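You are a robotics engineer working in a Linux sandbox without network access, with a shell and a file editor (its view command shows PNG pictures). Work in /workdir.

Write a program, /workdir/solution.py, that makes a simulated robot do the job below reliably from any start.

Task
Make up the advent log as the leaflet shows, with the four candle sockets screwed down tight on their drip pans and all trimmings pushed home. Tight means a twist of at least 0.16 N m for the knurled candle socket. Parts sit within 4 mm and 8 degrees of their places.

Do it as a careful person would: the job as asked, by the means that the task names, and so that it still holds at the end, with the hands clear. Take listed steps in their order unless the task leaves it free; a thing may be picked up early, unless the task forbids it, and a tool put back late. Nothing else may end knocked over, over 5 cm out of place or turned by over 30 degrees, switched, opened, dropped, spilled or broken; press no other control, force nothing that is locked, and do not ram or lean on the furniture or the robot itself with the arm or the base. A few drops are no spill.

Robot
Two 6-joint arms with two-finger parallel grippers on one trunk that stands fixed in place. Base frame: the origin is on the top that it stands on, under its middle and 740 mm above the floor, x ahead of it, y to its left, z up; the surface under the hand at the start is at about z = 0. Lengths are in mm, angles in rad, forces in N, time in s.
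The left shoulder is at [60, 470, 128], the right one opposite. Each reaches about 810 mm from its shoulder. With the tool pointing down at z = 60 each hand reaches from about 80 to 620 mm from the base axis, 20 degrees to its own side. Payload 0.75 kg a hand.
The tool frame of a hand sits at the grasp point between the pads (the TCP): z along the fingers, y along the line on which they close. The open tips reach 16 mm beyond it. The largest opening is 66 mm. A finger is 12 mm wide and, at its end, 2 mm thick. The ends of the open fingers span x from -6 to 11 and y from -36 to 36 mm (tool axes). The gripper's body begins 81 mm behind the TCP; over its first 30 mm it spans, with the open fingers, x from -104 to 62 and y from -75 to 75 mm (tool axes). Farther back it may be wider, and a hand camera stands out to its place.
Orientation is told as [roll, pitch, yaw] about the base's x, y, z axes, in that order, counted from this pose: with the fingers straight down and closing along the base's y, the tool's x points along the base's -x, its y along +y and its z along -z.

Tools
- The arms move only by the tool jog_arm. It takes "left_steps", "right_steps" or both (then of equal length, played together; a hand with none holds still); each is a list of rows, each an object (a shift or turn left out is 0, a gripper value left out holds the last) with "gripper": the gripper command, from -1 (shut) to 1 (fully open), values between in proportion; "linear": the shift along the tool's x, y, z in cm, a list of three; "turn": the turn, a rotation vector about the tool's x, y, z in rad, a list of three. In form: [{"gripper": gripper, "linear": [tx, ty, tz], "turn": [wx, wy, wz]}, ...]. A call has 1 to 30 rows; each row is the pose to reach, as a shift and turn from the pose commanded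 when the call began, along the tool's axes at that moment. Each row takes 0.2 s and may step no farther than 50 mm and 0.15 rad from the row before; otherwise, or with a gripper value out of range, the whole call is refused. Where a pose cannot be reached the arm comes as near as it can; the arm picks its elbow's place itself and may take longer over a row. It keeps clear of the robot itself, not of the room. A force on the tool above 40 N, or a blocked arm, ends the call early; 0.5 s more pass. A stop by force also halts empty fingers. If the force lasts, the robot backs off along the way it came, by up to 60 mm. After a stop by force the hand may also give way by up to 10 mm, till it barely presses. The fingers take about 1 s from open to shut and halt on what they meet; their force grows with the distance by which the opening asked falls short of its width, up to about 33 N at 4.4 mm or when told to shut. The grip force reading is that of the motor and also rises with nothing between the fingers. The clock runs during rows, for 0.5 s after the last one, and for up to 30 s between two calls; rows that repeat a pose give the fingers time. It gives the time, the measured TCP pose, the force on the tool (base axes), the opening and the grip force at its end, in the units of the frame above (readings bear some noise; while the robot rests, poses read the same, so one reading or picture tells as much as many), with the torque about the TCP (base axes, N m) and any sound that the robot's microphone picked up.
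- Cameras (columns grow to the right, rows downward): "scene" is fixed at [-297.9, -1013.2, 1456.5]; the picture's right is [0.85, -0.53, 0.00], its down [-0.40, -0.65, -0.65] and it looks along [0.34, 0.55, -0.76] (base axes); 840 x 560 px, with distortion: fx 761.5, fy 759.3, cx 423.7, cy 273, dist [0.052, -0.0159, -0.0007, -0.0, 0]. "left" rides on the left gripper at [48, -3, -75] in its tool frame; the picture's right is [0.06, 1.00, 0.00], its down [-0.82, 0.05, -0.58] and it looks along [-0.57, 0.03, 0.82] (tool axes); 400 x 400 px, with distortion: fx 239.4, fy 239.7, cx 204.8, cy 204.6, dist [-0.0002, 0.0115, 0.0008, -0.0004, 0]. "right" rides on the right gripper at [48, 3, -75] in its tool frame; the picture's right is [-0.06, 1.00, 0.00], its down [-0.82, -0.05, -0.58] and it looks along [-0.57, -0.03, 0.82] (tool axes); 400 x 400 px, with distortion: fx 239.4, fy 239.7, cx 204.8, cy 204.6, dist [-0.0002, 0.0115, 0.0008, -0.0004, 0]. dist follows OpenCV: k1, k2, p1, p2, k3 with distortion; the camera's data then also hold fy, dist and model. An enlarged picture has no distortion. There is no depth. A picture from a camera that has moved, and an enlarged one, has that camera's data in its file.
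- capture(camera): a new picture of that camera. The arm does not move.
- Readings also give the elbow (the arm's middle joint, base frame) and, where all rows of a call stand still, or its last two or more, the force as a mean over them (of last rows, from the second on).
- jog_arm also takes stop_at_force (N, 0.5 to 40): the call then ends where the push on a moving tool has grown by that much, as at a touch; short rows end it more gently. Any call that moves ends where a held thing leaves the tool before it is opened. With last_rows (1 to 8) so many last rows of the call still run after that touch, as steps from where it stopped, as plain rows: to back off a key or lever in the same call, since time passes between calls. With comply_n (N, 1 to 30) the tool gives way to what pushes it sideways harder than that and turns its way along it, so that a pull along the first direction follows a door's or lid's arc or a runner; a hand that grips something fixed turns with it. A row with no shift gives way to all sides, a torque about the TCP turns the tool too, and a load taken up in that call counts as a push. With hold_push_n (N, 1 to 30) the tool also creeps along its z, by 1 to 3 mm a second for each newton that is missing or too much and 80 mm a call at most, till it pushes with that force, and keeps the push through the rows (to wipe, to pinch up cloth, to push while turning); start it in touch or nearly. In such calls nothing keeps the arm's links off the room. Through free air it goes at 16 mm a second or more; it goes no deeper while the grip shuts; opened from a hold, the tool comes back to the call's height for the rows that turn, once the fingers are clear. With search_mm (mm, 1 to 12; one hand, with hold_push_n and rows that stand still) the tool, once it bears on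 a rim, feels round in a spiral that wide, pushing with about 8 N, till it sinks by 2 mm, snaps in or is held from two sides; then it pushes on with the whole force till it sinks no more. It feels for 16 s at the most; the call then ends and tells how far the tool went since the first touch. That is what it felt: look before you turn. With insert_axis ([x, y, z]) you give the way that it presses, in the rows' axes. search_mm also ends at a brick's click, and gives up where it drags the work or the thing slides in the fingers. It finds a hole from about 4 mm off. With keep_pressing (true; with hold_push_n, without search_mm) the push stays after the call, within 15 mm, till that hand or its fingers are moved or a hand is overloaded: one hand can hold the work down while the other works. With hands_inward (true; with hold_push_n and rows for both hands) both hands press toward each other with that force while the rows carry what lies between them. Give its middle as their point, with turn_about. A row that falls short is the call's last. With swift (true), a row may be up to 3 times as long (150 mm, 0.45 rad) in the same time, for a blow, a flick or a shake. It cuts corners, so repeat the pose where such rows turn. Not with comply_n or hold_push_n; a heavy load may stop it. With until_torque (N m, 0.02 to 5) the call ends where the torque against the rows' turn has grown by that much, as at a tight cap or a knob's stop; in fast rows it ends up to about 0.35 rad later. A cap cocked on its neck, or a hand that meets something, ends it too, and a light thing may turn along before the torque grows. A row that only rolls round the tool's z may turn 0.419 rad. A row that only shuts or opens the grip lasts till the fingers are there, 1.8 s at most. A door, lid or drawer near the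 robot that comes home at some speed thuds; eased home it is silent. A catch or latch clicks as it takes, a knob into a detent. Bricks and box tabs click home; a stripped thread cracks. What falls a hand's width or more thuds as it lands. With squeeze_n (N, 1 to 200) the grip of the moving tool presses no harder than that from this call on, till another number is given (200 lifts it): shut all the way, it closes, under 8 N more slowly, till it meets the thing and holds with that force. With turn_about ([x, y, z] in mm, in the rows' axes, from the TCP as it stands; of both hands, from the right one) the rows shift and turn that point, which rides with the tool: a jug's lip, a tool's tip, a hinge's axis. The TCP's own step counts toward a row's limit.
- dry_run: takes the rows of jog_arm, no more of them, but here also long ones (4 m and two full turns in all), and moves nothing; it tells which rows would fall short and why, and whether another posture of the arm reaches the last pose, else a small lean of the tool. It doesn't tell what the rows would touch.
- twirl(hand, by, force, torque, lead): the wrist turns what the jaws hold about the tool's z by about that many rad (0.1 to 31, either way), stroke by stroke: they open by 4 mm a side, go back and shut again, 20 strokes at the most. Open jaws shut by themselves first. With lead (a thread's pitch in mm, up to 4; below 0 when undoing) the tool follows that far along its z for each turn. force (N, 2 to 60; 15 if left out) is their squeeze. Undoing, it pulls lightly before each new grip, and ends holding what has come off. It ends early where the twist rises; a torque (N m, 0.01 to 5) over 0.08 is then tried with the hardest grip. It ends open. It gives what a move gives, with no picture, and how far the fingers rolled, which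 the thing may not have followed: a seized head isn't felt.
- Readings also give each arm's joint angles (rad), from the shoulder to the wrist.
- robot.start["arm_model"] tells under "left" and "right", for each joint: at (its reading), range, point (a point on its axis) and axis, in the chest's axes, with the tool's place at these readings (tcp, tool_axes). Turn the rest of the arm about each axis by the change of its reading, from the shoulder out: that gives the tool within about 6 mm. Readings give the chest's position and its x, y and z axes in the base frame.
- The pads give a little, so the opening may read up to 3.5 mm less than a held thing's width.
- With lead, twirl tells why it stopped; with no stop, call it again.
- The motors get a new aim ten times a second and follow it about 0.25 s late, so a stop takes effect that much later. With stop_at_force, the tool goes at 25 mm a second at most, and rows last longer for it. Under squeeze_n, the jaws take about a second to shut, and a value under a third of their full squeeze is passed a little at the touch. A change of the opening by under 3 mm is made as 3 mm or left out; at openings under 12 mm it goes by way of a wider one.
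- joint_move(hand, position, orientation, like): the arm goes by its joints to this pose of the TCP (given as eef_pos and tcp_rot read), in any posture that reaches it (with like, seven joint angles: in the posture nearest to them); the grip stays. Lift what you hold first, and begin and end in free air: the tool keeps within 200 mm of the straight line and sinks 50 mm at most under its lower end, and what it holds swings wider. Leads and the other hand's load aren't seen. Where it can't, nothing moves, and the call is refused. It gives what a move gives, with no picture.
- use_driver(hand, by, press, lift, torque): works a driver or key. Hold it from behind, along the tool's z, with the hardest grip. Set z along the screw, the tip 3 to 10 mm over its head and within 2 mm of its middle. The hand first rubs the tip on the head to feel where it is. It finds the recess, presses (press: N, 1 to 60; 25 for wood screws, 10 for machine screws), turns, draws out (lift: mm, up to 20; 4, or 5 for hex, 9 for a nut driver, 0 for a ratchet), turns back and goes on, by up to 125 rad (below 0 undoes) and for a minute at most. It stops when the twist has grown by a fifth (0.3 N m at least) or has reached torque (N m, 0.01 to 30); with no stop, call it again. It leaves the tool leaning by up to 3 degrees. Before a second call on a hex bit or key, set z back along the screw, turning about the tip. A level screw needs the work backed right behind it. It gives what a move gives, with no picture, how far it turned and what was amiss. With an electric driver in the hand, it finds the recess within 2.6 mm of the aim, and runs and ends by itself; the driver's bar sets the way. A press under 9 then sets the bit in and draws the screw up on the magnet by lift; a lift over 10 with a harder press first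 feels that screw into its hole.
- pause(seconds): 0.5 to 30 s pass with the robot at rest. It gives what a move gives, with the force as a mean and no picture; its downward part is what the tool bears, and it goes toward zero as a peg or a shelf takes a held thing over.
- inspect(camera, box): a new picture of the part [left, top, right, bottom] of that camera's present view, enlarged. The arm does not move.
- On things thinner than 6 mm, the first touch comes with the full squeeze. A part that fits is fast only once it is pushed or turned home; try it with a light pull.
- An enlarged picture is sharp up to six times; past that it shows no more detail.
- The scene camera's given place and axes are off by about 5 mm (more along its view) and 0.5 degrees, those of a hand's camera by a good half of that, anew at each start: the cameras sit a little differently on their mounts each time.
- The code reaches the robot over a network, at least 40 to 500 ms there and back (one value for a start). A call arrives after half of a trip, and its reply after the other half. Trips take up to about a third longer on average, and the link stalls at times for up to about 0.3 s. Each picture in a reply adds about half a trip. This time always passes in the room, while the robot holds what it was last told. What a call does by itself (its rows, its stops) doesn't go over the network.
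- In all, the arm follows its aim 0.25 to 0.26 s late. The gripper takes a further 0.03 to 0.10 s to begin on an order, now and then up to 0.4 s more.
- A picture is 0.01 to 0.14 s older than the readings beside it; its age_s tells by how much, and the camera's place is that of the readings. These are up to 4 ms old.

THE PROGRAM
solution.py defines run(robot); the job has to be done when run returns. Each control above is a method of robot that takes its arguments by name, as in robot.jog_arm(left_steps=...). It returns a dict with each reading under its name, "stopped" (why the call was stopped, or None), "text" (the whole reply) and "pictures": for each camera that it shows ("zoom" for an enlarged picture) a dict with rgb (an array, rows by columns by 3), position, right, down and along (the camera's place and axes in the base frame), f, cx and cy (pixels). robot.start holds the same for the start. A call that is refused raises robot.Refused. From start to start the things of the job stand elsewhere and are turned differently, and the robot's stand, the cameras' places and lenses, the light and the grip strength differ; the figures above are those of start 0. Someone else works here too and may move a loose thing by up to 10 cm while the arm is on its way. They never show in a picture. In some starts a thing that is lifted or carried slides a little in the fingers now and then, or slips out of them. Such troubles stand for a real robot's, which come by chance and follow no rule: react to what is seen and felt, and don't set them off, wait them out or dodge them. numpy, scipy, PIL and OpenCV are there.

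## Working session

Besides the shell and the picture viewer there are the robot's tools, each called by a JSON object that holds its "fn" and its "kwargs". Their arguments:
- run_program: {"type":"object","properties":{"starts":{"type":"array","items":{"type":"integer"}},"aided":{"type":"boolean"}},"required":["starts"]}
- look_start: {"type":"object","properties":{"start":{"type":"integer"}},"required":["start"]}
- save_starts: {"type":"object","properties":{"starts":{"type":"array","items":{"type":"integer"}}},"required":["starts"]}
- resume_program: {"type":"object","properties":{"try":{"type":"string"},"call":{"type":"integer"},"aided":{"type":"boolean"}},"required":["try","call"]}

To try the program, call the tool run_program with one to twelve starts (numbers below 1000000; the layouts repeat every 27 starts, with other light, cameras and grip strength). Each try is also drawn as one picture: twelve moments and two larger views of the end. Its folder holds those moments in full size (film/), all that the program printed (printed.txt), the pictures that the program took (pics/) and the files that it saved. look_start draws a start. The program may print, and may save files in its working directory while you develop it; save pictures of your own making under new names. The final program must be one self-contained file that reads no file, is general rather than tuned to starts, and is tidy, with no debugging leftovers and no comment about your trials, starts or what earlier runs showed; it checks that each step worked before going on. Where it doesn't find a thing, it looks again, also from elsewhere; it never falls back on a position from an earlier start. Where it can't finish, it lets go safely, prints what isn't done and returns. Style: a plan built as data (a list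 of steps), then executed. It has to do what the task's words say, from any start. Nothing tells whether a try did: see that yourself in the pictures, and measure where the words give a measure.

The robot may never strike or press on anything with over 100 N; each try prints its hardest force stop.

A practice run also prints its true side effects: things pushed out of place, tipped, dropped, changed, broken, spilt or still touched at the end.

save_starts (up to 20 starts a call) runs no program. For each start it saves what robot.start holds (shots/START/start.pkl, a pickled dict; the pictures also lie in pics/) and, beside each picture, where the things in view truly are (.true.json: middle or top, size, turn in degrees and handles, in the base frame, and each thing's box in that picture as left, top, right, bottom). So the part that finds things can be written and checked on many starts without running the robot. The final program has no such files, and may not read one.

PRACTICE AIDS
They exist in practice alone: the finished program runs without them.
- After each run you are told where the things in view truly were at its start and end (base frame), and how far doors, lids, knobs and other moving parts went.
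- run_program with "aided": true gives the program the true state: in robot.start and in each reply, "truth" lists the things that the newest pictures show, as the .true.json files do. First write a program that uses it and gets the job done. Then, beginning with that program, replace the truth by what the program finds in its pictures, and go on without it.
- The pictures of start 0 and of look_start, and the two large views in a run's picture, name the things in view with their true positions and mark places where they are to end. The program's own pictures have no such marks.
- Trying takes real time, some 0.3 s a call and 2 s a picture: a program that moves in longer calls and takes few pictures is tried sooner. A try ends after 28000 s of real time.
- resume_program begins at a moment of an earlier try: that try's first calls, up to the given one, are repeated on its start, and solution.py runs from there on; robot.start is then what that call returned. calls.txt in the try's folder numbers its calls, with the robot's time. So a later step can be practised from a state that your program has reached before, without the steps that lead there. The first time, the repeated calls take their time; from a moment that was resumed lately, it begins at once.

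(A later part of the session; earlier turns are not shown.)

```bash
cd /workdir && cat src/f_motion.py src/g_world.py src/c_arm.py
```

```text
# ------------------------------------------------------------------- moving

TABLE = block((-400, -900, -100), (1100, 900, 0))
FIXTURES = [TABLE, Solid(rings([(0, 56), (700, 56)], 8)), block((745, -900, 0), (1100, 900, 900))] + [
    Solid(rings(profile, 12) + (60, 470 * side, 0)) for side in SIDES.values()
    for profile in ([(0, 117), (86, 117)], [(86, 66), (170, 66)])]


def arm_solids(arm):
    """The forearm, hand and fingers of an arm as it stands."""
    tool, places, axes = arm.chain.forward(arm.true_angles())
    forearm = FOREARM.at(frame(turn_onto(Z, axes[3]), places[2]))
    return [forearm] + [solid.at(tool) for solid in BODY] + finger_solids(tool, arm.gap)


def room_for(arm, q, solids, gap=None, load=None, limit=30.0):
    """The clearance of the arm, its hand and the balls of a load, at each set of joint angles."""
    tool, places, _ = arm.chain.forward(np.atleast_2d(q))
    balls = hand_balls(arm.gap if gap is None else gap)
    if load is not None:
        balls = np.concatenate([balls, load])
    t = np.linspace(0, 1, 8)[:, None]
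    points = np.concatenate([apply(tool, balls[:, :3]), places[:, 2:3] * (1 - t) + places[:, 4:5] * t], 1)
    return clearance(points, np.r_[balls[:, 3], np.full(8, 34.0)], solids, limit)


def solve_all(arm, tools, spare=0.1):
    """Joint angles for each tool pose, in both wrist postures: (index of the pose, angles)."""
    both = [arm.chain.solve(tools, np.full(6, roll)) for roll in (0, np.pi)]
    q, index = np.concatenate(both), np.tile(np.arange(len(tools)), 2)
    good = arm.chain.within_limits(q, spare) & (q[:, 2] > 0.4) & (np.abs(q[:, 4]) > 0.25) & (np.abs(q[:, 3]) < 2.0)
    return index[good], q[good]


def effort(a, b):
    return np.abs(a - b) @ (1.0, 1.0, 0.7, 0.6, 0.4, 0.25)


def clear_swing(arm, a, b, solids, load, needed):
    """Whether the joints can go straight from a to b with the room that is needed at each posture."""
    q = np.linspace(a, b, 3 + int(25 * effort(a, b)))
    return all(np.all(room_for(arm, some, solids, load=load, limit=21.0) >= needed(some))
               for some in (q[1::3], np.delete(q, np.s_[1::3], 0)))


def stages(arm, a, b):
    """A swing, split into stages on which the tool neither strays nor sags much."""
    points = arm.chain.tool(np.linspace(a, b, 15))[:, :3, 3]
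    stray = norm(points - np.linspace(points[0], points[-1], 15)).max()
    if stray < 150 and points[:, 2].min() > points[[0, -1], 2].min() - 35:
        return [b]
    return stages(arm, a, (a + b) / 2) + stages(arm, (a + b) / 2, b)


def refuges(arm, q):
    """Postures near q through which an arm may get out of a tight spot."""
    tool = arm.chain.tool(q)
    inward = unit((arm.chain.shoulder - tool[:3, 3]) * (1, 1, 0))
    across = np.cross(Z, inward)
    ways = unit([Z, Z + inward, inward, inward + across, inward - across, across + 0.3 * Z, 0.3 * Z - across,
                 -tool[:3, 2], -(tool @ arm.mount)[:3, 2]])
    moved = arm.chain.solve(shifted(tool, np.r_[50 * ways, 130 * ways]), q)
    return np.r_[moved, [q - rad([0, 25, 0, 0, 0, 0]), [q[0], -0.5, 1.7, *q[3:]], [q[0], -0.5, 1.7, 0, 1.6, q[5]]]]


def route(arm, goal, solids, load=None):
    """Joint-space way points to the goal that keep clear of everything."""
    start = arm.true_angles()
    nodes = np.r_[refuges(arm, start), refuges(arm, goal)]
    nodes = np.r_[[start, goal], nodes[arm.chain.within_limits(nodes, 0.06)]]
    room = room_for(arm, nodes, solids, load=load)
    for wish, rise in ((20.0, 80.0), (14.0, 40.0), (10.0, 15.0)):
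        def needed(q):
            """Less room than is wished for will do only near an end that has no more."""
            return np.minimum(wish, (room[:2] - 2.0 + rise * effort(q[:, None], nodes[:2])).min(1))

        costs = (0.3 + effort(nodes[:, None], nodes)) * np.outer(*[room >= needed(nodes)] * 2)
        checked = set()
        while True:
            lengths, before = dijkstra(costs, indices=1, return_predecessors=True)
            if np.isinf(lengths[0]):
                break
            way = [0]
            while way[-1] != 1:
                way.append(before[way[-1]])
            for a, b in set(zip(way, way[1:])) - checked:
                if not clear_swing(arm, nodes[a], nodes[b], solids, load, needed):
                    costs[a, b] = costs[b, a] = 0
                    break
                checked.add((a, b))
            else:
                return [stage for a, b in zip(way, way[1:]) for stage in stages(arm, nodes[a], nodes[b])]
    raise Trouble(f"no clear way for the {arm.name} arm")


def viewpoints(arm, target, directions, distances, solids, marks=None):
    """Clear joint angles from which the hand's camera sees the target: (angles, unit vectors to the camera)."""
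    eyes = (target + np.asarray(directions)[:, None] * np.asarray(distances, float)[:, None]).reshape(-1, 3)
    for mark in [target] if marks is None else marks:
        if len(eyes):
            eyes = eyes[~hidden(mark, eyes, [solid for solid in solids if solid.distance(mark) > 0])]
    rolls = turn(np.outer(np.arange(8) * np.pi / 4, Z))
    along = unit(target - eyes)
    cameras = camera_pose(eyes, target, np.cross(along, np.cross(along, [0.02, 0.01, 1.0])))
    cameras = (cameras[:, None] @ frame(rolls @ turn(X * -0.22))).reshape(-1, 4, 4)
    index, q = solve_all(arm, cameras @ inverse(arm.mount))
    return q, cameras[index, :3, 3]


def first_clear(arm, q, cost, solids, least, **options):
    """The index of the cheapest joint angles that leave enough room, or None."""
    order = np.argsort(cost)
    for begin in range(0, len(order), 60):
        batch = order[begin:begin + 60]
        good = room_for(arm, q[batch], solids, limit=least + 1.0, **options) >= least
        if good.any():
            return batch[good.argmax()]
    return None


def dome(elevations, count=16):
    """Unit vectors all round, at these elevations (degrees)."""
    azimuth, elevation = np.meshgrid(np.arange(count) * 2 * np.pi / count, rad(elevations))
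    return np.stack([np.cos(azimuth) * np.cos(elevation), np.sin(azimuth) * np.cos(elevation),
                     np.sin(elevation)], -1).reshape(-1, 3)


def load_of(arm):
    """The corners of what an arm holds, as balls in its tool's axes."""
    return None if arm.held is None else np.pad(apply(arm.grip, arm.held.kind.corners), ((0, 0), (0, 1)))


# ------------------------------------------------------------ the work table

STUDS = np.array([[6.7, y, 0] for y in (-150, -50, 50, 150)], float)
STUD_HEIGHT = 12.0
BOARD_PEGS = np.array([[x, y, 18] for x in (-102, -34, 34, 102) for y in (-62, 0)], float)
TRIMMINGS = (TREE, STAR, CONE, BAUBLE, FLOWER)
LOG = block((-76, -201, -LOG_HEIGHT), (76, 201, 0))
POST = Solid(rings([(0, 3), (STUD_HEIGHT, 3)], 6))
HOME = {PAN: (0.0, STUD_HEIGHT), SOCKET: (2.0, STUD_HEIGHT - 2.0), CANDLE: (17.0, 20.0),
        **{kind: (-18.0, 18.0) for kind in TRIMMINGS}}


@dataclass(eq=False)
class Site:
    """A place for a part: `point` is where its foot ends, `entry` how far above that it meets the mouth."""
    point: np.ndarray
    entry: float = 0.0
    tilt: float = 0.0
    final: bool = False
    yaw: float = 0.0
    cost: float = 0.0

    @property
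    def mouth(self):
        return self.point + Z * self.entry

    def holds(self, part, slack):
        """Whether a part stands straight in this place, at most so many mm too high."""
        x, y, z = part.foot + Z * part.bias - self.point
        return math.hypot(x, y) < 7 and z < slack and part.tilt < 0.12

    def misalignment(self, part):
        """The turn about the vertical that would make a star face the right way."""
        angle = self.yaw - math.atan2(part.pose[1, 0], part.pose[0, 0])
        return (angle + np.pi / 2) % np.pi - np.pi / 2 if part.kind is STAR else 0.0


class World:
    """What is known of the things on the table."""

    def __init__(self, log):
        self.log, self.parts = log, []
        self.fixtures = {}

    def fixed(self):
        y = self.log[1, 3]
        solids = FIXTURES + [LOG.at(self.log), block((205, y - 750, 0), (525, y - 424, 32)),
                             block((235, y - 720, 0), (490, y - 445, 80)), block((285, y + 460, 0), (490, y + 700, 55))]
        if not self.fixtures:
            return solids + [block((180, y + 220, 0), (540, y + 460, 110)), block((180, y - 440, 0), (540, y - 200, 105)),
                             Solid([(x, y + side, z) for side in (-250, 250)
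                                    for x, z in ((490, 0), (745, 0), (625, 275), (745, 275))])]
        return solids + [solid for part in self.fixtures.values() for solid in part.solids]

    def solids(self, *without):
        posts = [*apply(self.log, STUDS)]
        if self.fixtures:
            posts += [*apply(self.fixtures[LEFT_BOARD].pose, BOARD_PEGS)]
        return (self.fixed() + [POST.at(frame(position=point)) for point in posts]
                + [solid for part in self.parts if part not in without for solid in part.solids])

    def holes(self, *without):
        """The mouths of the log's empty holes."""
        feet = np.array([part.foot for part in self.parts if part not in without] + [np.zeros(3)])
        holes = apply(self.log, LOG_HOLES)
        return holes[norm(holes[:, None] - Z * 15 - feet).min(1) > 12]

    def loose(self, kind):
        return [part for part in self.parts if part.kind is kind and not part.home]

    def elbow_room(self, part):
        """How far a part lies from the log, as far as that matters, or much more if it was found to be stuck."""
        return min(LOG.at(self.log).distance(part.middle), 70.0) + 100.0 * part.stuck

    def is_taken(self, site, part):
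        """Whether another loose part is where this one has to go."""
        return any(norm((other.middle - site.point)[:2]) < 24 and other.middle[2] > LOG_HEIGHT
                   for other in self.parts if other is not part and not other.home)

    def move_log(self, change):
        """The log has been shifted, and with it all that stands on it."""
        for part in self.parts:
            if LOG.at(self.log).distance(part.foot) < 25 and part.middle[2] > LOG_HEIGHT:
                part.pose = change @ part.pose
        self.log = change @ self.log

    def home(self, kind, x, y):
        height, entry = HOME[kind]
        return Site(apply(self.log, (x, y, height)), entry, final=True,
                    yaw=math.atan2(self.log[1, 1], self.log[0, 1]))

    def stands(self, part, goal):
        """Free places where a part can be put down to be taken anew."""
        kind, y = part.kind, self.log[1, 3]
        table = [np.array([x, y + dy, 0.0]) for x in (160, 200, 240) for dy in range(-160, 161, 40)]
        ledge = [apply(self.log, (-54, dy, 0)) for dy in (-125, -75, -25, 25, 75, 125)]
        sites = []
        if kind in TRIMMINGS:
            sites += [Site(mouth - Z * 11, 11.0) for mouth in self.holes(part)]
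        elif kind is PAN:
            sites += [Site(point) for point in table]
        else:
            sites += [Site(point, cost=0.8 * (kind is CANDLE)) for point in ledge + table]
        if kind is CANDLE:
            sites += [Site(other.foot + Z * 19, 16.0) for other in self.parts if other.kind is SOCKET and other.home]
        if kind is not PAN and part.tilt > 0.3:
            sites += [Site(point, tilt=rad(kind.rests[kind is not SOCKET]), cost=0.3) for point in table]
        bodies = [solid for other in self.parts if other is not part for solid in other.solids]
        free = []
        for site in sites:
            reach = max(kind.middle[2], 30) + 15 if site.tilt else norm(kind.corners[:, :2]).max() + 5
            column = site.mouth + np.outer([12, 30, 50], Z) + Z * 6 * (site.entry > 0)
            here = norm((part.foot - site.point)[:2]) < 8 or (site.tilt and norm((part.middle - site.point)[:2]) < 30)
            if not here and clearance(column[None], reach, bodies)[0] > -6 * (kind is CANDLE and site.entry > 0):
                free.append(site)
        return free

    def settle(self, part):
        """Set a lying part right on what bears it, and note how much higher it was seen."""
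        part.bias = 0.0
        if part.tilt > 0.3 or part.kind in (PAN, SOCKET):
            corners = apply(part.pose, part.kind.corners)
            heights = np.arange(-8, 8.1, 0.5)
            gaps = clearance(corners + heights[:, None, None] * Z, 0.0, self.fixed())
            if gaps.min() < 0 < gaps.max():
                part.bias = -heights[np.argmax(gaps > 0)]
                part.pose = shifted(part.pose, -Z * part.bias)

# --------------------------------------------------------------------- arms

OPEN = 66.0
STRETCHED = 0.7
FULL_SQUEEZE = 200
USUAL_ANGLES = np.array([0, 0.2, 1.4, 0, 1.4, 0])
STIFFNESS = np.array([140.0, 220, 300, 70, 40, 10])


class Arm:
    """A soft arm. Poses are true ones: joint errors and friction are taken out here.

    `q` holds the joint readings and `aim` the angles last commanded.
    """

    def __init__(self, robot, name):
        self.robot, self.name, self.side = robot, name, SIDES[name]
        self.told, self.chain = Chain(name, robot.start), Chain(name, robot.start)
        self.zero, self.flex, self.gain = np.zeros((3, 6))
        self.partner = self.held = self.grip = None
        self.width = 0.0
        self.read(robot.start)
        self.aim = self.q.copy()
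        self.learnt = np.zeros((2, 6))
        picture = robot.start["pictures"][name]
        self.lens = picture["f"], picture["cx"], picture["cy"], picture["rgb"].shape[0]
        self.told_mount = frame(turn(Z * -0.06 * self.side) @ turn(Y * -0.6126) @ turn(Z * np.pi / 2),
                                (47.7, -2.8 * self.side, -75.0))
        self.mount = self.told_mount.copy()
        self.grey = np.array([0.1, 0.1])

    def read(self, reply):
        joints = self.chain.from_reading(reply[self.name + "_joint angles"])
        facing = Rotation.from_euler("xyz", reply[self.name + "_tcp_rot"]).as_matrix() @ DOWN
        self.q = self.agreed(joints, frame(facing, reply[self.name + "_eef_pos"]), 0.5)
        self.gap = reply[self.name + "_finger_gap"]
        self.force = np.array(reply[self.name + "_wrist_force"])
        self.torque = np.array(reply[self.name + "_ft_torque"])
        self.reply = reply
        if self.held:
            self.held.pose = self.pose @ self.grip

    def call(self, control, **arguments):
        try:
            reply = getattr(self.robot, control)(**arguments)
        except self.robot.Refused as why:
            raise Trouble(f"the {self.name} arm refused {control}: {why}") from None
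        self.read(reply)
        if self.partner:
            self.partner.read(reply)

    def agreed(self, q, tool, weight):
        """Joint readings, bettered by a reading of the tool's pose."""
        change = self.told.solve(tool, q) - q
        return q + weight * change if np.all(np.abs(change) < rad(1.0)) else q

    def true_angles(self, q=None):
        q = self.q if q is None else q
        return q + self.error(q)

    def read_angles(self, true):
        return true - self.error(true - self.zero)

    def error(self, q):
        return self.zero + self.gain * (q - USUAL_ANGLES) + self.flex * self.told.load(q)

    @property
    def pose(self):
        return self.chain.tool(self.true_angles())

    @property
    def camera(self):
        return self.pose @ self.mount

    def lead(self, q, heading):
        """How far the aim must lie from q for joints that slide that way (-1 to 1)."""
        load = self.chain.load(q)[..., 1, None]
        shoulder = np.eye(6)[1]
        rising = rad([0.19, 0.35, 0.10, 0.20, 0.20, 0.22] - 0.09 * load * shoulder) + self.learnt[0]
        falling = rad([-0.19, -0.70, -0.86, -0.15, -0.35, -0.22] - 0.285 * load * shoulder) + self.learnt[1]
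        return (rising + falling) / 2 + heading * (rising - falling) / 2

    def learn(self, heading):
        """Take each joint's friction from where a free move has just left it."""
        surprise = np.clip(self.aim - self.q - self.lead(self.q, heading), -rad(0.3), rad(0.3))
        self.learnt += 0.45 * surprise * np.array([heading > 0, heading < 0])
        self.learnt = np.clip(self.learnt, -rad(0.6), rad(0.6))

    def swing(self, true):
        """Go by the joints to these true angles, through free air.

        Where that is refused, or an arm at full stretch reads its own friction as a force, go on row by row.
        """
        goal = self.read_angles(true)
        aim = goal + self.lead(goal, np.clip((goal - self.q) / rad(0.5), -1, 1))
        tool = self.told.tool(aim)
        try:
            self.call("joint_move", hand=self.name, position=tool[:3, 3].tolist(),
                      orientation=Rotation.from_matrix(tool[:3, :3] @ DOWN).as_euler("xyz").tolist(),
                      like=self.chain.to_reading(aim).tolist())
        except Trouble:
            pass
        else:
            self.aim = aim
            if not (self.q[2] < STRETCHED and "force" in (self.reply["stopped"] or "")):
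                return self.check()
            self.resync()
        self.command(list(np.linspace(self.aim, aim, 3 + int(14 * np.abs(aim - self.aim).max()))[1:]))

    def check(self):
        """Make sure that the last move went as it was told."""
        stopped = self.reply["stopped"]
        if stopped and "left the tool" in stopped:
            self.held = None
        if stopped or np.abs(self.q - self.aim).max() > rad(12):
            self.resync()
            raise Trouble(f"the {self.name} arm {stopped or 'did not follow'}")

    def resync(self):
        """Reckon the aim anew after a call that has changed it by itself."""
        self.aim = self.q + self.lead(self.q, 0)

    def command(self, aims, **options):
        """Run through these commanded joint angles, one a row, or more rows where the step is long."""
        while aims:
            tools = [self.told.tool(self.aim)]
            while aims and len(tools) <= 30:
                step = inverse(tools[-1]) @ self.told.tool(aims[0])
                share = 1 / max(1.0, norm(step[:3, 3]) / 35, norm(turn_vector(step[:3, :3])) / 0.12)
                self.aim = aims.pop(0) if share == 1 else self.aim + share * (aims[0] - self.aim)
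                tools.append(self.told.tool(self.aim))
            self.jog([{"linear": (step[:3, 3] / 10).tolist(), "turn": turn_vector(step[:3, :3]).tolist()}
                      for step in inverse(tools[0]) @ np.array(tools[1:])], **options)
            self.check()

    def jog(self, rows, **options):
        self.call("jog_arm", **{self.name + "_steps": rows}, **options)

    def path(self, *targets, step=12.0):
        """Joint readings along the straight ways from pose to pose, or None if the arm cannot follow them."""
        poses = [self.pose]
        for target in targets:
            length = norm(target[:3, 3] - poses[-1][:3, 3])
            swivel = norm(turn_vector(target[:3, :3] @ poses[-1][:3, :3].T))
            count = max(1, math.ceil(length / step), math.ceil(swivel / 0.07))
            poses += list(between(poses[-1], target, np.arange(1, count + 1) / count))
        path = [self.true_angles()]
        for pose in poses[1:]:
            path.append(self.chain.solve(pose, path[-1]))
        path = self.read_angles(np.array(path))
        if self.chain.within_limits(path[1:], 0.0).all() and np.abs(np.diff(path, axis=0)).max() < 0.6:
            return path
        return None

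    def glide(self, *targets, step=12.0, free=True, **options):
        """Go straight from pose to pose in rows of `step` mm, with the friction made up for."""
        path = self.path(*targets, step=step)
        if path is None:
            raise Trouble(f"the {self.name} arm cannot reach there")
        aims, aim, at, heading = [], self.aim, path[0], np.zeros(6)
        for goal in path[1:]:
            moving = np.abs(goal - at) > rad(0.06)
            heading = np.where(moving, np.sign(goal - at), heading)
            aim = np.where(moving, goal + self.lead(goal, heading), aim)
            at = np.where(moving, goal, at)
            aims.append(aim)
        self.command(aims + aims[-1:], **options)
        if free:
            self.learn(heading)

    def withdraw(self, *shifts):
        """Move off by the first of these shifts that the arm can make."""
        for shift in shifts:
            if self.path(shifted(self.pose, shift), step=6.0) is not None:
                return self.glide(shifted(self.pose, shift), step=6.0, free=False)

    def roll_to(self, angle, step=0.4, **options):
        """Turn the wrist alone; tells whether it got there without a stop on torque."""
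        while abs(angle - self.aim[5]) > 1e-6:
            by = np.clip(angle - self.aim[5], -29 * step, 29 * step)
            self.aim = self.aim + by * np.eye(6)[5]
            self.jog([{"turn": [0, 0, float(t)]} for t in np.linspace(0, by, 2 + int(abs(by) / step))[1:]], **options)
            if self.reply["stopped"] and options:
                say('  roll stop', extra(self.reply), 'aim-q', np.degrees(self.aim - self.q), 'lead', np.degrees(self.lead(self.q, 0))) #dev
                self.resync()
                return False
            self.check()
        return True

    @property
    def twist(self):
        """The torque against a turn of the wrist (N m)."""
        return -self.torque @ self.told.tool(self.q)[:3, 2]

    def relax(self):
        """Aim where the joints are in balance, so that they neither creep nor press."""
        self.command([self.q + self.lead(self.q, 0)])

    def press(self, pose, point, force):
        """Aim at a pose, and lean on it with a force straight down through a point."""
        true = self.chain.solve(pose, self.true_angles())
        _, places, axes = self.chain.forward(true)
        q = self.read_angles(true)
        aim = q + self.lead(q, 0) - np.cross(axes, point - places)[:, 2] * force / 1000 / STIFFNESS
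        self.command([(self.aim + aim) / 2] + [aim] * 3)

    def fingers(self, gap, squeeze=FULL_SQUEEZE):
        """Set the opening (mm); gives the opening that is reached."""
        self.jog([{"gripper": float(np.clip(2 * gap / OPEN - 1, -1, 1))}], squeeze_n=squeeze)
        return self.gap

    def look(self, point=None, radius=0.0):
        """A picture of the whole view, or enlarged about a ball of this radius."""
        f, cx, cy, size = self.lens
        box = [0, 0, size, size]
        if point is not None:
            x, y, depth = apply(inverse(self.camera), point)
            half = int(np.clip(f * radius / max(depth, 1) * (1 + (x * x + y * y) / depth ** 2) ** 0.5, 45, size / 2))
            u, v = (int(np.clip(c + f * t / max(depth, 1), half, size - half)) for c, t in ((cx, x), (cy, y)))
            box = [u - half, v - half, u + half, v + half]
        picture = self.robot.inspect(camera=self.name, box=box)["pictures"]["zoom"]
        return View(picture, self)


def given_camera(picture):
    u, _, vt = np.linalg.svd(np.stack([picture["right"], picture["down"], picture["along"]], 1))
    return frame(u @ vt, picture["position"])


class View:
    """A picture from a hand camera, with the joint readings at which it was taken."""

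    def __init__(self, picture, arm):
        self.rgb = np.asarray(picture["rgb"])
        self.f, self.centre = picture["f"], np.array([picture["cx"], picture["cy"]]) - 0.5
        self.arm, self.gap, self.maps = arm, arm.gap, None
        self.q = arm.agreed(arm.q, given_camera(picture) @ inverse(arm.told_mount), 1.0)
        self.place()

    def place(self):
        self.tool = self.arm.chain.tool(self.arm.true_angles(self.q))
        self.pose = self.tool @ self.arm.mount

    def project(self, points):
        local = (np.asarray(points, float) - self.pose[:3, 3]) @ self.pose[:3, :3]
        return self.centre + self.f * local[..., :2] / np.maximum(local[..., 2:], 1.0)

    def rays(self, pixels):
        plane = (np.asarray(pixels, float) - self.centre) / self.f
        return unit(np.concatenate([plane, np.ones_like(plane[..., :1])], -1)) @ self.pose[:3, :3].T

    def on_level(self, pixels, height):
        rays, eye = self.rays(pixels), self.pose[:3, 3]
        return eye + rays * (height - eye[2]) / np.minimum(rays[..., 2:], -1e-3)
```

{"fn": "run_program", "kwargs": {"starts": [27,32,33,37,44,47,49,51,52], "aided": true}}

```text
start 27: the program ran to its end; ended at 2919 s after 1624 calls; force stops 0; side effects: none; picture: runs/027_start27/film.png
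truly, at the start (base frame, mm): brass drip pan middle [262.0, 289.0, 24.0], turned -90.0 degrees; red advent candle middle [262.0, 413.0, 56.0], turned -90.0 degrees; brass drip pan middle [436.0, 289.0, 24.0], turned 145.0 degrees; red advent candle middle [330.0, 413.0, 56.0], turned -90.0 degrees; brass drip pan middle [190.0, 285.0, 6.0], turned 167.0 degrees; red advent candle middle [398.0, 413.0, 56.0], turned -90.0 degrees; brass drip pan middle [550.0, 419.0, 6.0], turned 27.0 degrees; red advent candle middle [466.0, 413.0, 56.0], turned -90.0 degrees; mini fir tree middle [519.0, -251.0, 14.0], turned -26.0 degrees; mini fir tree middle [700.0, -202.0, 14.0], turned 65.0 degrees; gold star pick middle [581.0, -388.0, 7.0], turned -132.0 degrees; pine cone pick middle [330.0, -275.0, 40.0], turned -90.0 degrees; pine cone pick middle [398.0, -355.0, 40.0], turned -90.0 degrees; pink bauble pick middle [419.0, -219.0, 11.0], turned -104.0 degrees; poinsettia pick middle [205.0, -366.0, 25.0], turned -99.0 degrees; knurled candle socket middle [192.0, 401.0, 14.0], turned -137.0 degrees
truly, at the end (base frame, mm): brass drip pan middle [383.0, -42.0, 42.0], turned 68.0 degrees; red advent candle middle [382.0, 158.0, 104.0], turned -124.0 degrees; brass drip pan middle [383.0, -142.0, 42.0], turned 76.0 degrees; red advent candle middle [382.0, -42.0, 104.0], turned 22.0 degrees; brass drip pan middle [383.0, 58.0, 42.0], turned 141.0 degrees; red advent candle middle [383.0, -142.0, 104.0], turned 77.0 degrees; brass drip pan middle [382.0, 158.0, 42.0], turned -4.0 degrees; red advent candle middle [382.0, 58.0, 104.0], turned -134.0 degrees; mini fir tree middle [426.0, 108.0, 66.0], turned -26.0 degrees; mini fir tree middle [427.0, -92.0, 66.0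], turned 34.0 degrees; gold star pick middle [426.0, 8.0, 64.0], turned 91.0 degrees; pine cone pick middle [325.0, 108.0, 52.0], turned 125.0 degrees; pine cone pick middle [325.0, -93.0, 52.0], turned -51.0 degrees; pink bauble pick middle [325.0, 186.0, 47.0], turned 50.0 degrees; poinsettia pick middle [325.0, 7.0, 43.0], turned -76.0 degrees; knurled candle socket middle [382.0, 158.0, 55.0], turned 49.0 degrees
lay the drip pans over the studs 529s ok
screw the sockets down tight 1418s ok
push the trimmings home 2484s ok
stand the candles in the sockets 2910s ok
calls 1624 troubles 1
real 4449 s, cpu 141, 430 MB

start 32: the program ran to its end; ended at 3017 s after 1697 calls; force stops 0; side effects: none; picture: runs/027_start32/film.png
truly, at the start (base frame, mm): brass drip pan middle [262.0, 289.0, 24.0], turned -90.0 degrees; red advent candle middle [262.0, 413.0, 56.0], turned -90.0 degrees; brass drip pan middle [253.0, 43.0, 6.0], turned 180.0 degrees; red advent candle middle [330.0, 413.0, 56.0], turned -90.0 degrees; brass drip pan middle [212.0, 209.0, 6.0], turned 64.0 degrees; red advent candle middle [398.0, 413.0, 56.0], turned -90.0 degrees; brass drip pan middle [374.0, 272.0, 24.0], turned 79.0 degrees; red advent candle middle [466.0, 413.0, 56.0], turned -90.0 degrees; mini fir tree middle [490.0, -126.0, 14.0], turned -168.0 degrees; mini fir tree middle [385.0, -210.0, 14.0], turned 65.0 degrees; gold star pick middle [521.0, -241.0, 7.0], turned -158.0 degrees; pine cone pick middle [636.0, -296.0, 34.0], turned -24.0 degrees; pine cone pick middle [398.0, -355.0, 40.0], turned -90.0 degrees; pink bauble pick middle [195.0, -101.0, 11.0], turned 150.0 degrees; pink bauble pick middle [330.0, -355.0, 35.0], turned -90.0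 degrees; poinsettia pick middle [197.0, -322.0, 25.0], turned 77.0 degrees
truly, at the end (base frame, mm): brass drip pan middle [384.0, 161.0, 42.0], turned -89.0 degrees; red advent candle middle [384.0, 162.0, 104.0], turned -124.0 degrees; brass drip pan middle [387.0, -138.0, 42.0], turned -169.0 degrees; red advent candle middle [386.0, -38.0, 104.0], turned 70.0 degrees; brass drip pan middle [385.0, 62.0, 42.0], turned 64.0 degrees; red advent candle middle [388.0, -138.0, 104.0], turned 68.0 degrees; brass drip pan middle [386.0, -39.0, 42.0], turned -117.0 degrees; red advent candle middle [385.0, 62.0, 104.0], turned -131.0 degrees; mini fir tree middle [431.0, -88.0, 66.0], turned 94.0 degrees; mini fir tree middle [429.0, 112.0, 66.0], turned 155.0 degrees; gold star pick middle [430.0, 12.0, 64.0], turned -90.0 degrees; pine cone pick middle [330.0, -89.0, 52.0], turned 12.0 degrees; pine cone pick middle [328.0, 111.0, 52.0], turned 169.0 degrees; pink bauble pick middle [327.0, 189.0, 47.0], turned -134.0 degrees; pink bauble pick middle [331.0, -167.0, 47.0], turned -67.0 degrees; poinsettia pick middle [329.0, 11.0, 43.0], turned 100.0 degrees
lay the drip pans over the studs 422s ok
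screw the sockets down tight 1316s ok
push the trimmings home 2390s ok
stand the candles in the sockets 3008s ok
calls 1697 troubles 2
real 4697 s, cpu 157, 377 MB

start 33: the program ran to its end; ended at 3479 s after 1841 calls; force stops 1, the hardest at 40 N; side effects: none; picture: runs/027_start33/film.png
truly, at the start (base frame, mm): brass drip pan middle [262.0, 289.0, 24.0], turned -90.0 degrees; red advent candle middle [262.0, 413.0, 56.0], turned -90.0 degrees; brass drip pan middle [555.0, 275.0, 6.0], turned 117.0 degrees; red advent candle middle [330.0, 413.0, 56.0], turned -90.0 degrees; brass drip pan middle [420.0, 319.0, 24.0], turned 178.0 degrees; red advent candle middle [398.0, 413.0, 56.0], turned -90.0 degrees; brass drip pan middle [218.0, 147.0, 6.0], turned -157.0 degrees; red advent candle middle [466.0, 413.0, 56.0], turned -90.0 degrees; mini fir tree middle [552.0, -350.0, 14.0], turned -118.0 degrees; mini fir tree middle [495.0, -150.0, 14.0], turned 21.0 degrees; gold star pick middle [609.0, -263.0, 7.0], turned -79.0 degrees; pine cone pick middle [88.0, -323.0, 34.0], turned 29.0 degrees; pine cone pick middle [398.0, -355.0, 40.0], turned -90.0 degrees; pink bauble pick middle [226.0, -112.0, 11.0], turned 170.0 degrees; pink bauble pick middle [330.0, -355.0, 35.0], turned -90.0 degrees; knurled candle socket middle [507.0, 480.0, 14.0], turned -11.0 degrees
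truly, at the end (base frame, mm): brass drip pan middle [381.0, -43.0, 42.0], turned 67.0 degrees; red advent candle middle [381.0, 157.0, 104.0], turned -56.0 degrees; brass drip pan middle [381.0, 157.0, 42.0], turned 20.0 degrees; red advent candle middle [381.0, -43.0, 104.0], turned 67.0 degrees; brass drip pan middle [382.0, 57.0, 42.0], turned 122.0 degrees; red advent candle middle [382.0, -143.0, 104.0], turned 68.0 degrees; brass drip pan middle [382.0, -143.0, 42.0], turned -25.0 degrees; red advent candle middle [381.0, 57.0, 104.0], turned -129.0 degrees; mini fir tree middle [425.0, -94.0, 66.0], turned -173.0 degrees; mini fir tree middle [425.0, 107.0, 66.0], turned 132.0 degrees; gold star pick middle [425.0, 7.0, 64.0], turned -90.0 degrees; pine cone pick middle [325.0, -94.0, 52.0], turned 12.0 degrees; pine cone pick middle [324.0, 107.0, 52.0], turned 133.0 degrees; pink bauble pick middle [324.0, 185.0, 47.0], turned -133.0 degrees; pink bauble pick middle [325.0, -172.0, 47.0], turned -68.0 degrees; poinsettia pick middle [325.0, 7.0, 43.0], turned -75.0 degrees
lay the drip pans over the studs 508s ok
screw the sockets down tight 1399s ok
push the trimmings home 2303s ok
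stand the candles in the sockets 3471s ok
calls 1841 troubles 2
real 5639 s, cpu 172, 360 MB

start 37: the program ran to its end; ended at 3277 s after 1736 calls; force stops 0; side effects: none; picture: runs/027_start37/film.png
truly, at the start (base frame, mm): brass drip pan middle [260.0, 303.0, 24.0], turned -88.0 degrees; red advent candle middle [257.0, 427.0, 56.0], turned -88.0 degrees; brass drip pan middle [184.0, 45.0, 6.0], turned 153.0 degrees; red advent candle middle [325.0, 429.0, 56.0], turned -88.0 degrees; brass drip pan middle [556.0, 323.0, 6.0], turned 7.0 degrees; red advent candle middle [393.0, 431.0, 56.0], turned -88.0 degrees; brass drip pan middle [550.0, 452.0, 6.0], turned -162.0 degrees; red advent candle middle [461.0, 433.0, 56.0], turned -88.0 degrees; mini fir tree middle [608.0, -309.0, 14.0], turned 111.0 degrees; mini fir tree middle [500.0, -54.0, 14.0], turned 170.0 degrees; gold star pick middle [535.0, -264.0, 7.0], turned -172.0 degrees; pine cone pick middle [367.0, -213.0, 18.0], turned 117.0 degrees; pine cone pick middle [398.0, -355.0, 40.0], turned -90.0 degrees; pink bauble pick middle [235.0, -144.0, 11.0], turned -79.0 degrees; pink bauble pick middle [164.0, -319.0, 11.0], turned 63.0 degrees; poinsettia pick middle [262.0, -355.0, 31.0], turned -90.0 degrees
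truly, at the end (base frame, mm): brass drip pan middle [382.0, -39.0, 42.0], turned 59.0 degrees; red advent candle middle [382.0, 161.0, 104.0], turned -130.0 degrees; brass drip pan middle [383.0, -139.0, 42.0], turned 120.0 degrees; red advent candle middle [382.0, -40.0, 104.0], turned 23.0 degrees; brass drip pan middle [382.0, 61.0, 42.0], turned -48.0 degrees; red advent candle middle [382.0, -140.0, 104.0], turned 71.0 degrees; brass drip pan middle [382.0, 161.0, 42.0], turned 151.0 degrees; red advent candle middle [382.0, 61.0, 104.0], turned -139.0 degrees; mini fir tree middle [426.0, -90.0, 66.0], turned -160.0 degrees; mini fir tree middle [426.0, 110.0, 66.0], turned 115.0 degrees; gold star pick middle [426.0, 10.0, 64.0], turned 93.0 degrees; pine cone pick middle [325.0, 110.0, 52.0], turned 149.0 degrees; pine cone pick middle [326.0, -90.0, 52.0], turned -51.0 degrees; pink bauble pick middle [325.0, 188.0, 47.0], turned -150.0 degrees; pink bauble pick middle [326.0, -168.0, 47.0], turned -33.0 degrees; poinsettia pick middle [325.0, 10.0, 43.0], turned -70.0 degrees
lay the drip pans over the studs 447s ok
screw the sockets down tight 1356s ok
push the trimmings home 2583s ok
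stand the candles in the sockets 3268s ok
calls 1736 troubles 1
real 4932 s, cpu 157, 406 MB

start 44: the program ran to its end; ended at 3217 s after 1761 calls; force stops 0; side effects: none; picture: runs/027_start44/film.png
truly, at the start (base frame, mm): brass drip pan middle [262.0, 289.0, 24.0], turned -90.0 degrees; red advent candle middle [262.0, 413.0, 56.0], turned -90.0 degrees; brass drip pan middle [195.0, 426.0, 6.0], turned 162.0 degrees; red advent candle middle [330.0, 413.0, 56.0], turned -90.0 degrees; brass drip pan middle [181.0, 338.0, 6.0], turned 54.0 degrees; red advent candle middle [398.0, 413.0, 56.0], turned -90.0 degrees; brass drip pan middle [545.0, 358.0, 6.0], turned -103.0 degrees; red advent candle middle [466.0, 413.0, 56.0], turned -90.0 degrees; mini fir tree middle [417.0, -204.0, 38.0], turned 37.0 degrees; mini fir tree middle [484.0, -189.0, 16.0], turned 100.0 degrees; gold star pick middle [651.0, -368.0, 7.0], turned 5.0 degrees; pine cone pick middle [620.0, -272.0, 34.0], turned -50.0 degrees; pine cone pick middle [494.0, -111.0, 34.0], turned -81.0 degrees; pink bauble pick middle [255.0, -6.0, 11.0], turned -157.0 degrees; pink bauble pick middle [330.0, -355.0, 35.0], turned -90.0 degrees; poinsettia pick middle [262.0, -355.0, 31.0], turned -90.0 degrees
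truly, at the end (base frame, mm): brass drip pan middle [384.0, -140.0, 42.0], turned -135.0 degrees; red advent candle middle [384.0, 160.0, 104.0], turned -124.0 degrees; brass drip pan middle [384.0, 159.0, 42.0], turned 150.0 degrees; red advent candle middle [384.0, -40.0, 104.0], turned 23.0 degrees; brass drip pan middle [384.0, 60.0, 42.0], turned 44.0 degrees; red advent candle middle [384.0, -140.0, 104.0], turned 101.0 degrees; brass drip pan middle [384.0, -40.0, 42.0], turned -148.0 degrees; red advent candle middle [384.0, 60.0, 104.0], turned -138.0 degrees; mini fir tree middle [428.0, 110.0, 66.0], turned 65.0 degrees; mini fir tree middle [428.0, -90.0, 66.0], turned 83.0 degrees; gold star pick middle [428.0, 10.0, 64.0], turned 90.0 degrees; pine cone pick middle [316.0, -87.0, 51.0], turned -92.0 degrees; pine cone pick middle [327.0, 110.0, 52.0], turned -74.0 degrees; pink bauble pick middle [328.0, 188.0, 47.0], turned -132.0 degrees; pink bauble pick middle [326.0, -168.0, 47.0], turned -67.0 degrees; poinsettia pick middle [327.0, 10.0, 43.0], turned -68.0 degrees
lay the drip pans over the studs 493s ok
screw the sockets down tight 1580s ok
push the trimmings home 2658s ok
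stand the candles in the sockets 3208s ok
calls 1761 troubles 1
real 5525 s, cpu 154, 360 MB

start 47: the program ran to its end; ended at 2719 s after 1504 calls; force stops 0; side effects: none; picture: runs/027_start47/film.png
truly, at the start (base frame, mm): brass drip pan middle [251.0, 296.0, 24.0], turned -87.0 degrees; red advent candle middle [244.0, 420.0, 56.0], turned -87.0 degrees; brass drip pan middle [194.0, 110.0, 6.0], turned -161.0 degrees; red advent candle middle [312.0, 423.0, 56.0], turned -87.0 degrees; brass drip pan middle [438.0, 271.0, 24.0], turned -92.0 degrees; red advent candle middle [380.0, 427.0, 56.0], turned -87.0 degrees; brass drip pan middle [480.0, 377.0, 24.0], turned -169.0 degrees; red advent candle middle [448.0, 431.0, 56.0], turned -87.0 degrees; mini fir tree middle [614.0, -304.0, 14.0], turned -146.0 degrees; mini fir tree middle [370.0, -214.0, 14.0], turned -73.0 degrees; gold star pick middle [493.0, -168.0, 7.0], turned -142.0 degrees; pine cone pick middle [330.0, -275.0, 40.0], turned -90.0 degrees; pine cone pick middle [523.0, -284.0, 34.0], turned 143.0 degrees; pink bauble pick middle [215.0, -77.0, 11.0], turned 55.0 degrees; pink bauble pick middle [330.0, -355.0, 35.0], turned -90.0 degrees; poinsettia pick middle [206.0, -318.0, 15.0], turned 54.0 degrees
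truly, at the end (base frame, mm): brass drip pan middle [381.0, 60.0, 42.0], turned -100.0 degrees; red advent candle middle [380.0, 160.0, 104.0], turned -123.0 degrees; brass drip pan middle [381.0, -39.0, 42.0], turned 176.0 degrees; red advent candle middle [382.0, -40.0, 104.0], turned 33.0 degrees; brass drip pan middle [383.0, -139.0, 42.0], turned 178.0 degrees; red advent candle middle [383.0, -140.0, 104.0], turned 67.0 degrees; brass drip pan middle [381.0, 160.0, 42.0], turned 155.0 degrees; red advent candle middle [381.0, 60.0, 104.0], turned -135.0 degrees; mini fir tree middle [426.0, -90.0, 66.0], turned 167.0 degrees; mini fir tree middle [425.0, 111.0, 66.0], turned 91.0 degrees; gold star pick middle [425.0, 11.0, 64.0], turned 91.0 degrees; pine cone pick middle [324.0, 110.0, 52.0], turned 115.0 degrees; pine cone pick middle [326.0, -90.0, 52.0], turned 179.0 degrees; pink bauble pick middle [324.0, 188.0, 47.0], turned -167.0 degrees; pink bauble pick middle [326.0, -169.0, 47.0], turned -67.0 degrees; poinsettia pick middle [325.0, 10.0, 43.0], turned -157.0 degrees
lay the drip pans over the studs 482s ok
screw the sockets down tight 1379s ok
push the trimmings home 2313s ok
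stand the candles in the sockets 2710s ok
calls 1504 troubles 0
real 4123 s, cpu 134, 395 MB

start 49: the program ran to its end; ended at 6132 s after 3722 calls; force stops 1, the hardest at 40 N; side effects: none; picture: runs/027_start49/film.png
truly, at the start (base frame, mm): brass drip pan middle [262.0, 289.0, 24.0], turned -90.0 degrees; red advent candle middle [262.0, 413.0, 56.0], turned -90.0 degrees; brass drip pan middle [330.0, 289.0, 24.0], turned -90.0 degrees; red advent candle middle [330.0, 413.0, 56.0], turned -90.0 degrees; brass drip pan middle [230.0, 98.0, 6.0], turned 53.0 degrees; red advent candle middle [398.0, 413.0, 56.0], turned -90.0 degrees; brass drip pan middle [530.0, 279.0, 6.0], turned 156.0 degrees; red advent candle middle [466.0, 413.0, 56.0], turned -90.0 degrees; mini fir tree middle [494.0, -199.0, 14.0], turned -47.0 degrees; mini fir tree middle [560.0, -286.0, 16.0], turned 18.0 degrees; gold star pick middle [603.0, -335.0, 7.0], turned -108.0 degrees; pine cone pick middle [330.0, -275.0, 40.0], turned -90.0 degrees; pine cone pick middle [480.0, -64.0, 23.0], turned -177.0 degrees; pink bauble pick middle [170.0, -63.0, 11.0], turned -3.0 degrees; pink bauble pick middle [330.0, -355.0, 35.0], turned -90.0 degrees; poinsettia pick middle [213.0, -325.0, 25.0], turned 131.0 degrees
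truly, at the end (base frame, mm): brass drip pan middle [386.0, 86.0, 42.0], turned -90.0 degrees; red advent candle middle [262.0, 414.0, 56.0], turned -90.0 degrees; brass drip pan middle [405.0, -12.0, 42.0], turned 38.0 degrees; red advent candle middle [387.0, 87.0, 104.0], turned -122.0 degrees; brass drip pan middle [423.0, -110.0, 42.0], turned 42.0 degrees; red advent candle middle [424.0, -110.0, 104.0], turned 91.0 degrees; brass drip pan middle [368.0, 185.0, 42.0], turned 122.0 degrees; red advent candle middle [368.0, 185.0, 104.0], turned -124.0 degrees; mini fir tree middle [421.0, 144.0, 66.0], turned -125.0 degrees; mini fir tree middle [458.0, -52.0, 66.0], turned 90.0 degrees; gold star pick middle [440.0, 45.0, 64.0], turned 121.0 degrees; pine cone pick middle [359.0, -71.0, 52.0], turned -69.0 degrees; pine cone pick middle [322.0, 125.0, 52.0], turned -34.0 degrees; pink bauble pick middle [307.0, 202.0, 47.0], turned 49.0 degrees; pink bauble pick middle [373.0, -148.0, 47.0], turned -69.0 degrees; poinsettia pick middle [174.0, -306.0, 15.0], turned -85.0 degrees
lay the drip pans over the studs 454s ok
screw the sockets down tight 3149s LEFT [('socket', np.float64(6.7), np.float64(-50.0))]
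push the trimmings home 5822s LEFT [('poinsettia', -50, 0)]
stand the candles in the sockets 6124s LEFT [('candle', np.float64(6.7), np.float64(-50.0))]
calls 3722 troubles 14
real 8712 s, cpu 509, 554 MB

start 51: the program ran to its end; ended at 2828 s after 1726 calls; force stops 0; side effects: none; picture: runs/027_start51/film.png
truly, at the start (base frame, mm): brass drip pan middle [276.0, 290.0, 24.0], turned -87.0 degrees; red advent candle middle [269.0, 413.0, 56.0], turned -87.0 degrees; brass drip pan middle [163.0, 179.0, 6.0], turned -56.0 degrees; red advent candle middle [337.0, 417.0, 56.0], turned -87.0 degrees; brass drip pan middle [372.0, 276.0, 24.0], turned -169.0 degrees; red advent candle middle [405.0, 421.0, 56.0], turned -87.0 degrees; brass drip pan middle [506.0, 285.0, 24.0], turned 113.0 degrees; red advent candle middle [473.0, 425.0, 56.0], turned -87.0 degrees; mini fir tree middle [594.0, -305.0, 14.0], turned 45.0 degrees; mini fir tree middle [398.0, -275.0, 54.0], turned -90.0 degrees; gold star pick middle [563.0, -351.0, 7.0], turned 100.0 degrees; pine cone pick middle [334.0, -214.0, 28.0], turned -81.0 degrees; pine cone pick middle [492.0, -108.0, 34.0], turned 78.0 degrees; pink bauble pick middle [330.0, -355.0, 35.0], turned -90.0 degrees; poinsettia pick middle [262.0, -355.0, 31.0], turned -90.0 degrees; knurled candle socket middle [241.0, 168.0, 14.0], turned -160.0 degrees
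truly, at the end (base frame, mm): brass drip pan middle [383.0, 59.0, 42.0], turned -100.0 degrees; red advent candle middle [269.0, 416.0, 56.0], turned -87.0 degrees; brass drip pan middle [382.0, -42.0, 42.0], turned 149.0 degrees; red advent candle middle [337.0, 419.0, 56.0], turned -87.0 degrees; brass drip pan middle [382.0, -142.0, 41.0], turned 135.0 degrees; red advent candle middle [405.0, 422.0, 56.0], turned -87.0 degrees; brass drip pan middle [383.0, 159.0, 41.0], turned 80.0 degrees; red advent candle middle [473.0, 426.0, 56.0], turned -87.0 degrees; mini fir tree middle [426.0, -91.0, 66.0], turned 116.0 degrees; mini fir tree middle [426.0, 108.0, 66.0], turned 46.0 degrees; gold star pick middle [427.0, 9.0, 64.0], turned -93.0 degrees; pine cone pick middle [325.0, 108.0, 52.0], turned 63.0 degrees; pine cone pick middle [326.0, -91.0, 52.0], turned 92.0 degrees; pink bauble pick middle [326.0, 186.0, 47.0], turned 23.0 degrees; poinsettia pick middle [325.0, 9.0, 43.0], turned -74.0 degrees; knurled candle socket middle [382.0, -41.0, 55.0], turned -5.0 degrees
lay the drip pans over the studs 506s ok
screw the sockets down tight 1344s ok
  r = _umath_linalg.det(a, signature=signature)
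^^^^^^^^^^^^^^^^^^^^^^^^^^^^^^^^^^^^^^^^^^^^^^^^^^^^^^^^^^^^^^^^^^^^^^^^^
  File "solution.py", line 497, in press
    self.command([(self.aim + aim) / 2] + [aim] * 3)
    ~~~~~~~~~~~~^^^^^^^^^^^^^^^^^^^^^^^^^^^^^^^^^^^^
  File "solution.py", line 421, in command
    share = 1 / max(1.0, norm(step[:3, 3]) / 35, norm(turn_vector(step[:3, :3])) / 0.12)
                                                      ~~~~~~~~~~~^^^^^^^^^^^^^^
  File "solution.py", line 44, in turn_vector
    return Rotation.from_matrix(matrix).as_rotvec()
           ~~~~~~~~~~~~~~~~~~~~^^^^^^^^
  File "scipy/spatial/transform/_rotation.pyx", line 1159, in scipy.spatial.transform._rotation.Rotation.from_matrix
    u, s, vh = gufunc(a, signature=signature)
               ~~~~~~^^^^^^^^^^^^^^^^^^^^^^^^
    raise LinAlgError("SVD did not converge")
numpy.linalg.LinAlgError: SVD did not converge

real 4094 s, cpu 207, 342 MB

start 52: the program ran to its end; ended at 3062 s after 1673 calls; force stops 1, the hardest at 40 N; side effects: none; picture: runs/027_start52/film.png
truly, at the start (base frame, mm): brass drip pan middle [262.0, 289.0, 24.0], turned -90.0 degrees; red advent candle middle [262.0, 413.0, 56.0], turned -90.0 degrees; brass drip pan middle [396.0, 328.0, 24.0], turned 8.0 degrees; red advent candle middle [330.0, 413.0, 56.0], turned -90.0 degrees; brass drip pan middle [205.0, 20.0, 6.0], turned 6.0 degrees; red advent candle middle [398.0, 413.0, 56.0], turned -90.0 degrees; brass drip pan middle [556.0, 431.0, 6.0], turned 110.0 degrees; red advent candle middle [466.0, 413.0, 56.0], turned -90.0 degrees; mini fir tree middle [466.0, -355.0, 54.0], turned -90.0 degrees; mini fir tree middle [579.0, -361.0, 14.0], turned -8.0 degrees; gold star pick middle [466.0, -275.0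, 52.0], turned -90.0 degrees; pine cone pick middle [398.0, -213.0, 28.0], turned -144.0 degrees; pine cone pick middle [398.0, -355.0, 40.0], turned -90.0 degrees; pink bauble pick middle [213.0, -182.0, 11.0], turned -155.0 degrees; pink bauble pick middle [545.0, -252.0, 11.0], turned 116.0 degrees; knurled candle socket middle [239.0, 146.0, 14.0], turned 163.0 degrees
truly, at the end (base frame, mm): brass drip pan middle [385.0, -40.0, 42.0], turned 90.0 degrees; red advent candle middle [386.0, 160.0, 104.0], turned -124.0 degrees; brass drip pan middle [387.0, 59.0, 42.0], turned -26.0 degrees; red advent candle middle [386.0, -41.0, 104.0], turned 64.0 degrees; brass drip pan middle [386.0, -141.0, 42.0], turned -30.0 degrees; red advent candle middle [386.0, -141.0, 104.0], turned 110.0 degrees; brass drip pan middle [386.0, 159.0, 42.0], turned 62.0 degrees; red advent candle middle [386.0, 60.0, 104.0], turned -135.0 degrees; mini fir tree middle [430.0, 110.0, 66.0], turned -46.0 degrees; pine cone pick middle [329.0, 109.0, 52.0], turned 74.0 degrees; pink bauble pick middle [329.0, 188.0, 47.0], turned -147.0 degrees; pink bauble pick middle [329.0, -168.0, 47.0], turned 64.0 degrees; poinsettia pick middle [328.0, 10.0, 43.0], turned -135.0 degrees; knurled candle socket middle [386.0, 59.0, 55.0], turned 105.0 degrees; knurled candle socket middle [386.0, -41.0, 55.0], turned 39.0 degrees; knurled candle socket middle [386.0, 159.0, 55.0], turned 124.0 degrees
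lay the drip pans over the studs 445s ok
screw the sockets down tight 1305s ok
push the trimmings home 2550s ok
stand the candles in the sockets 3053s ok
calls 1673 troubles 1
real 4933 s, cpu 150, 419 MB
```

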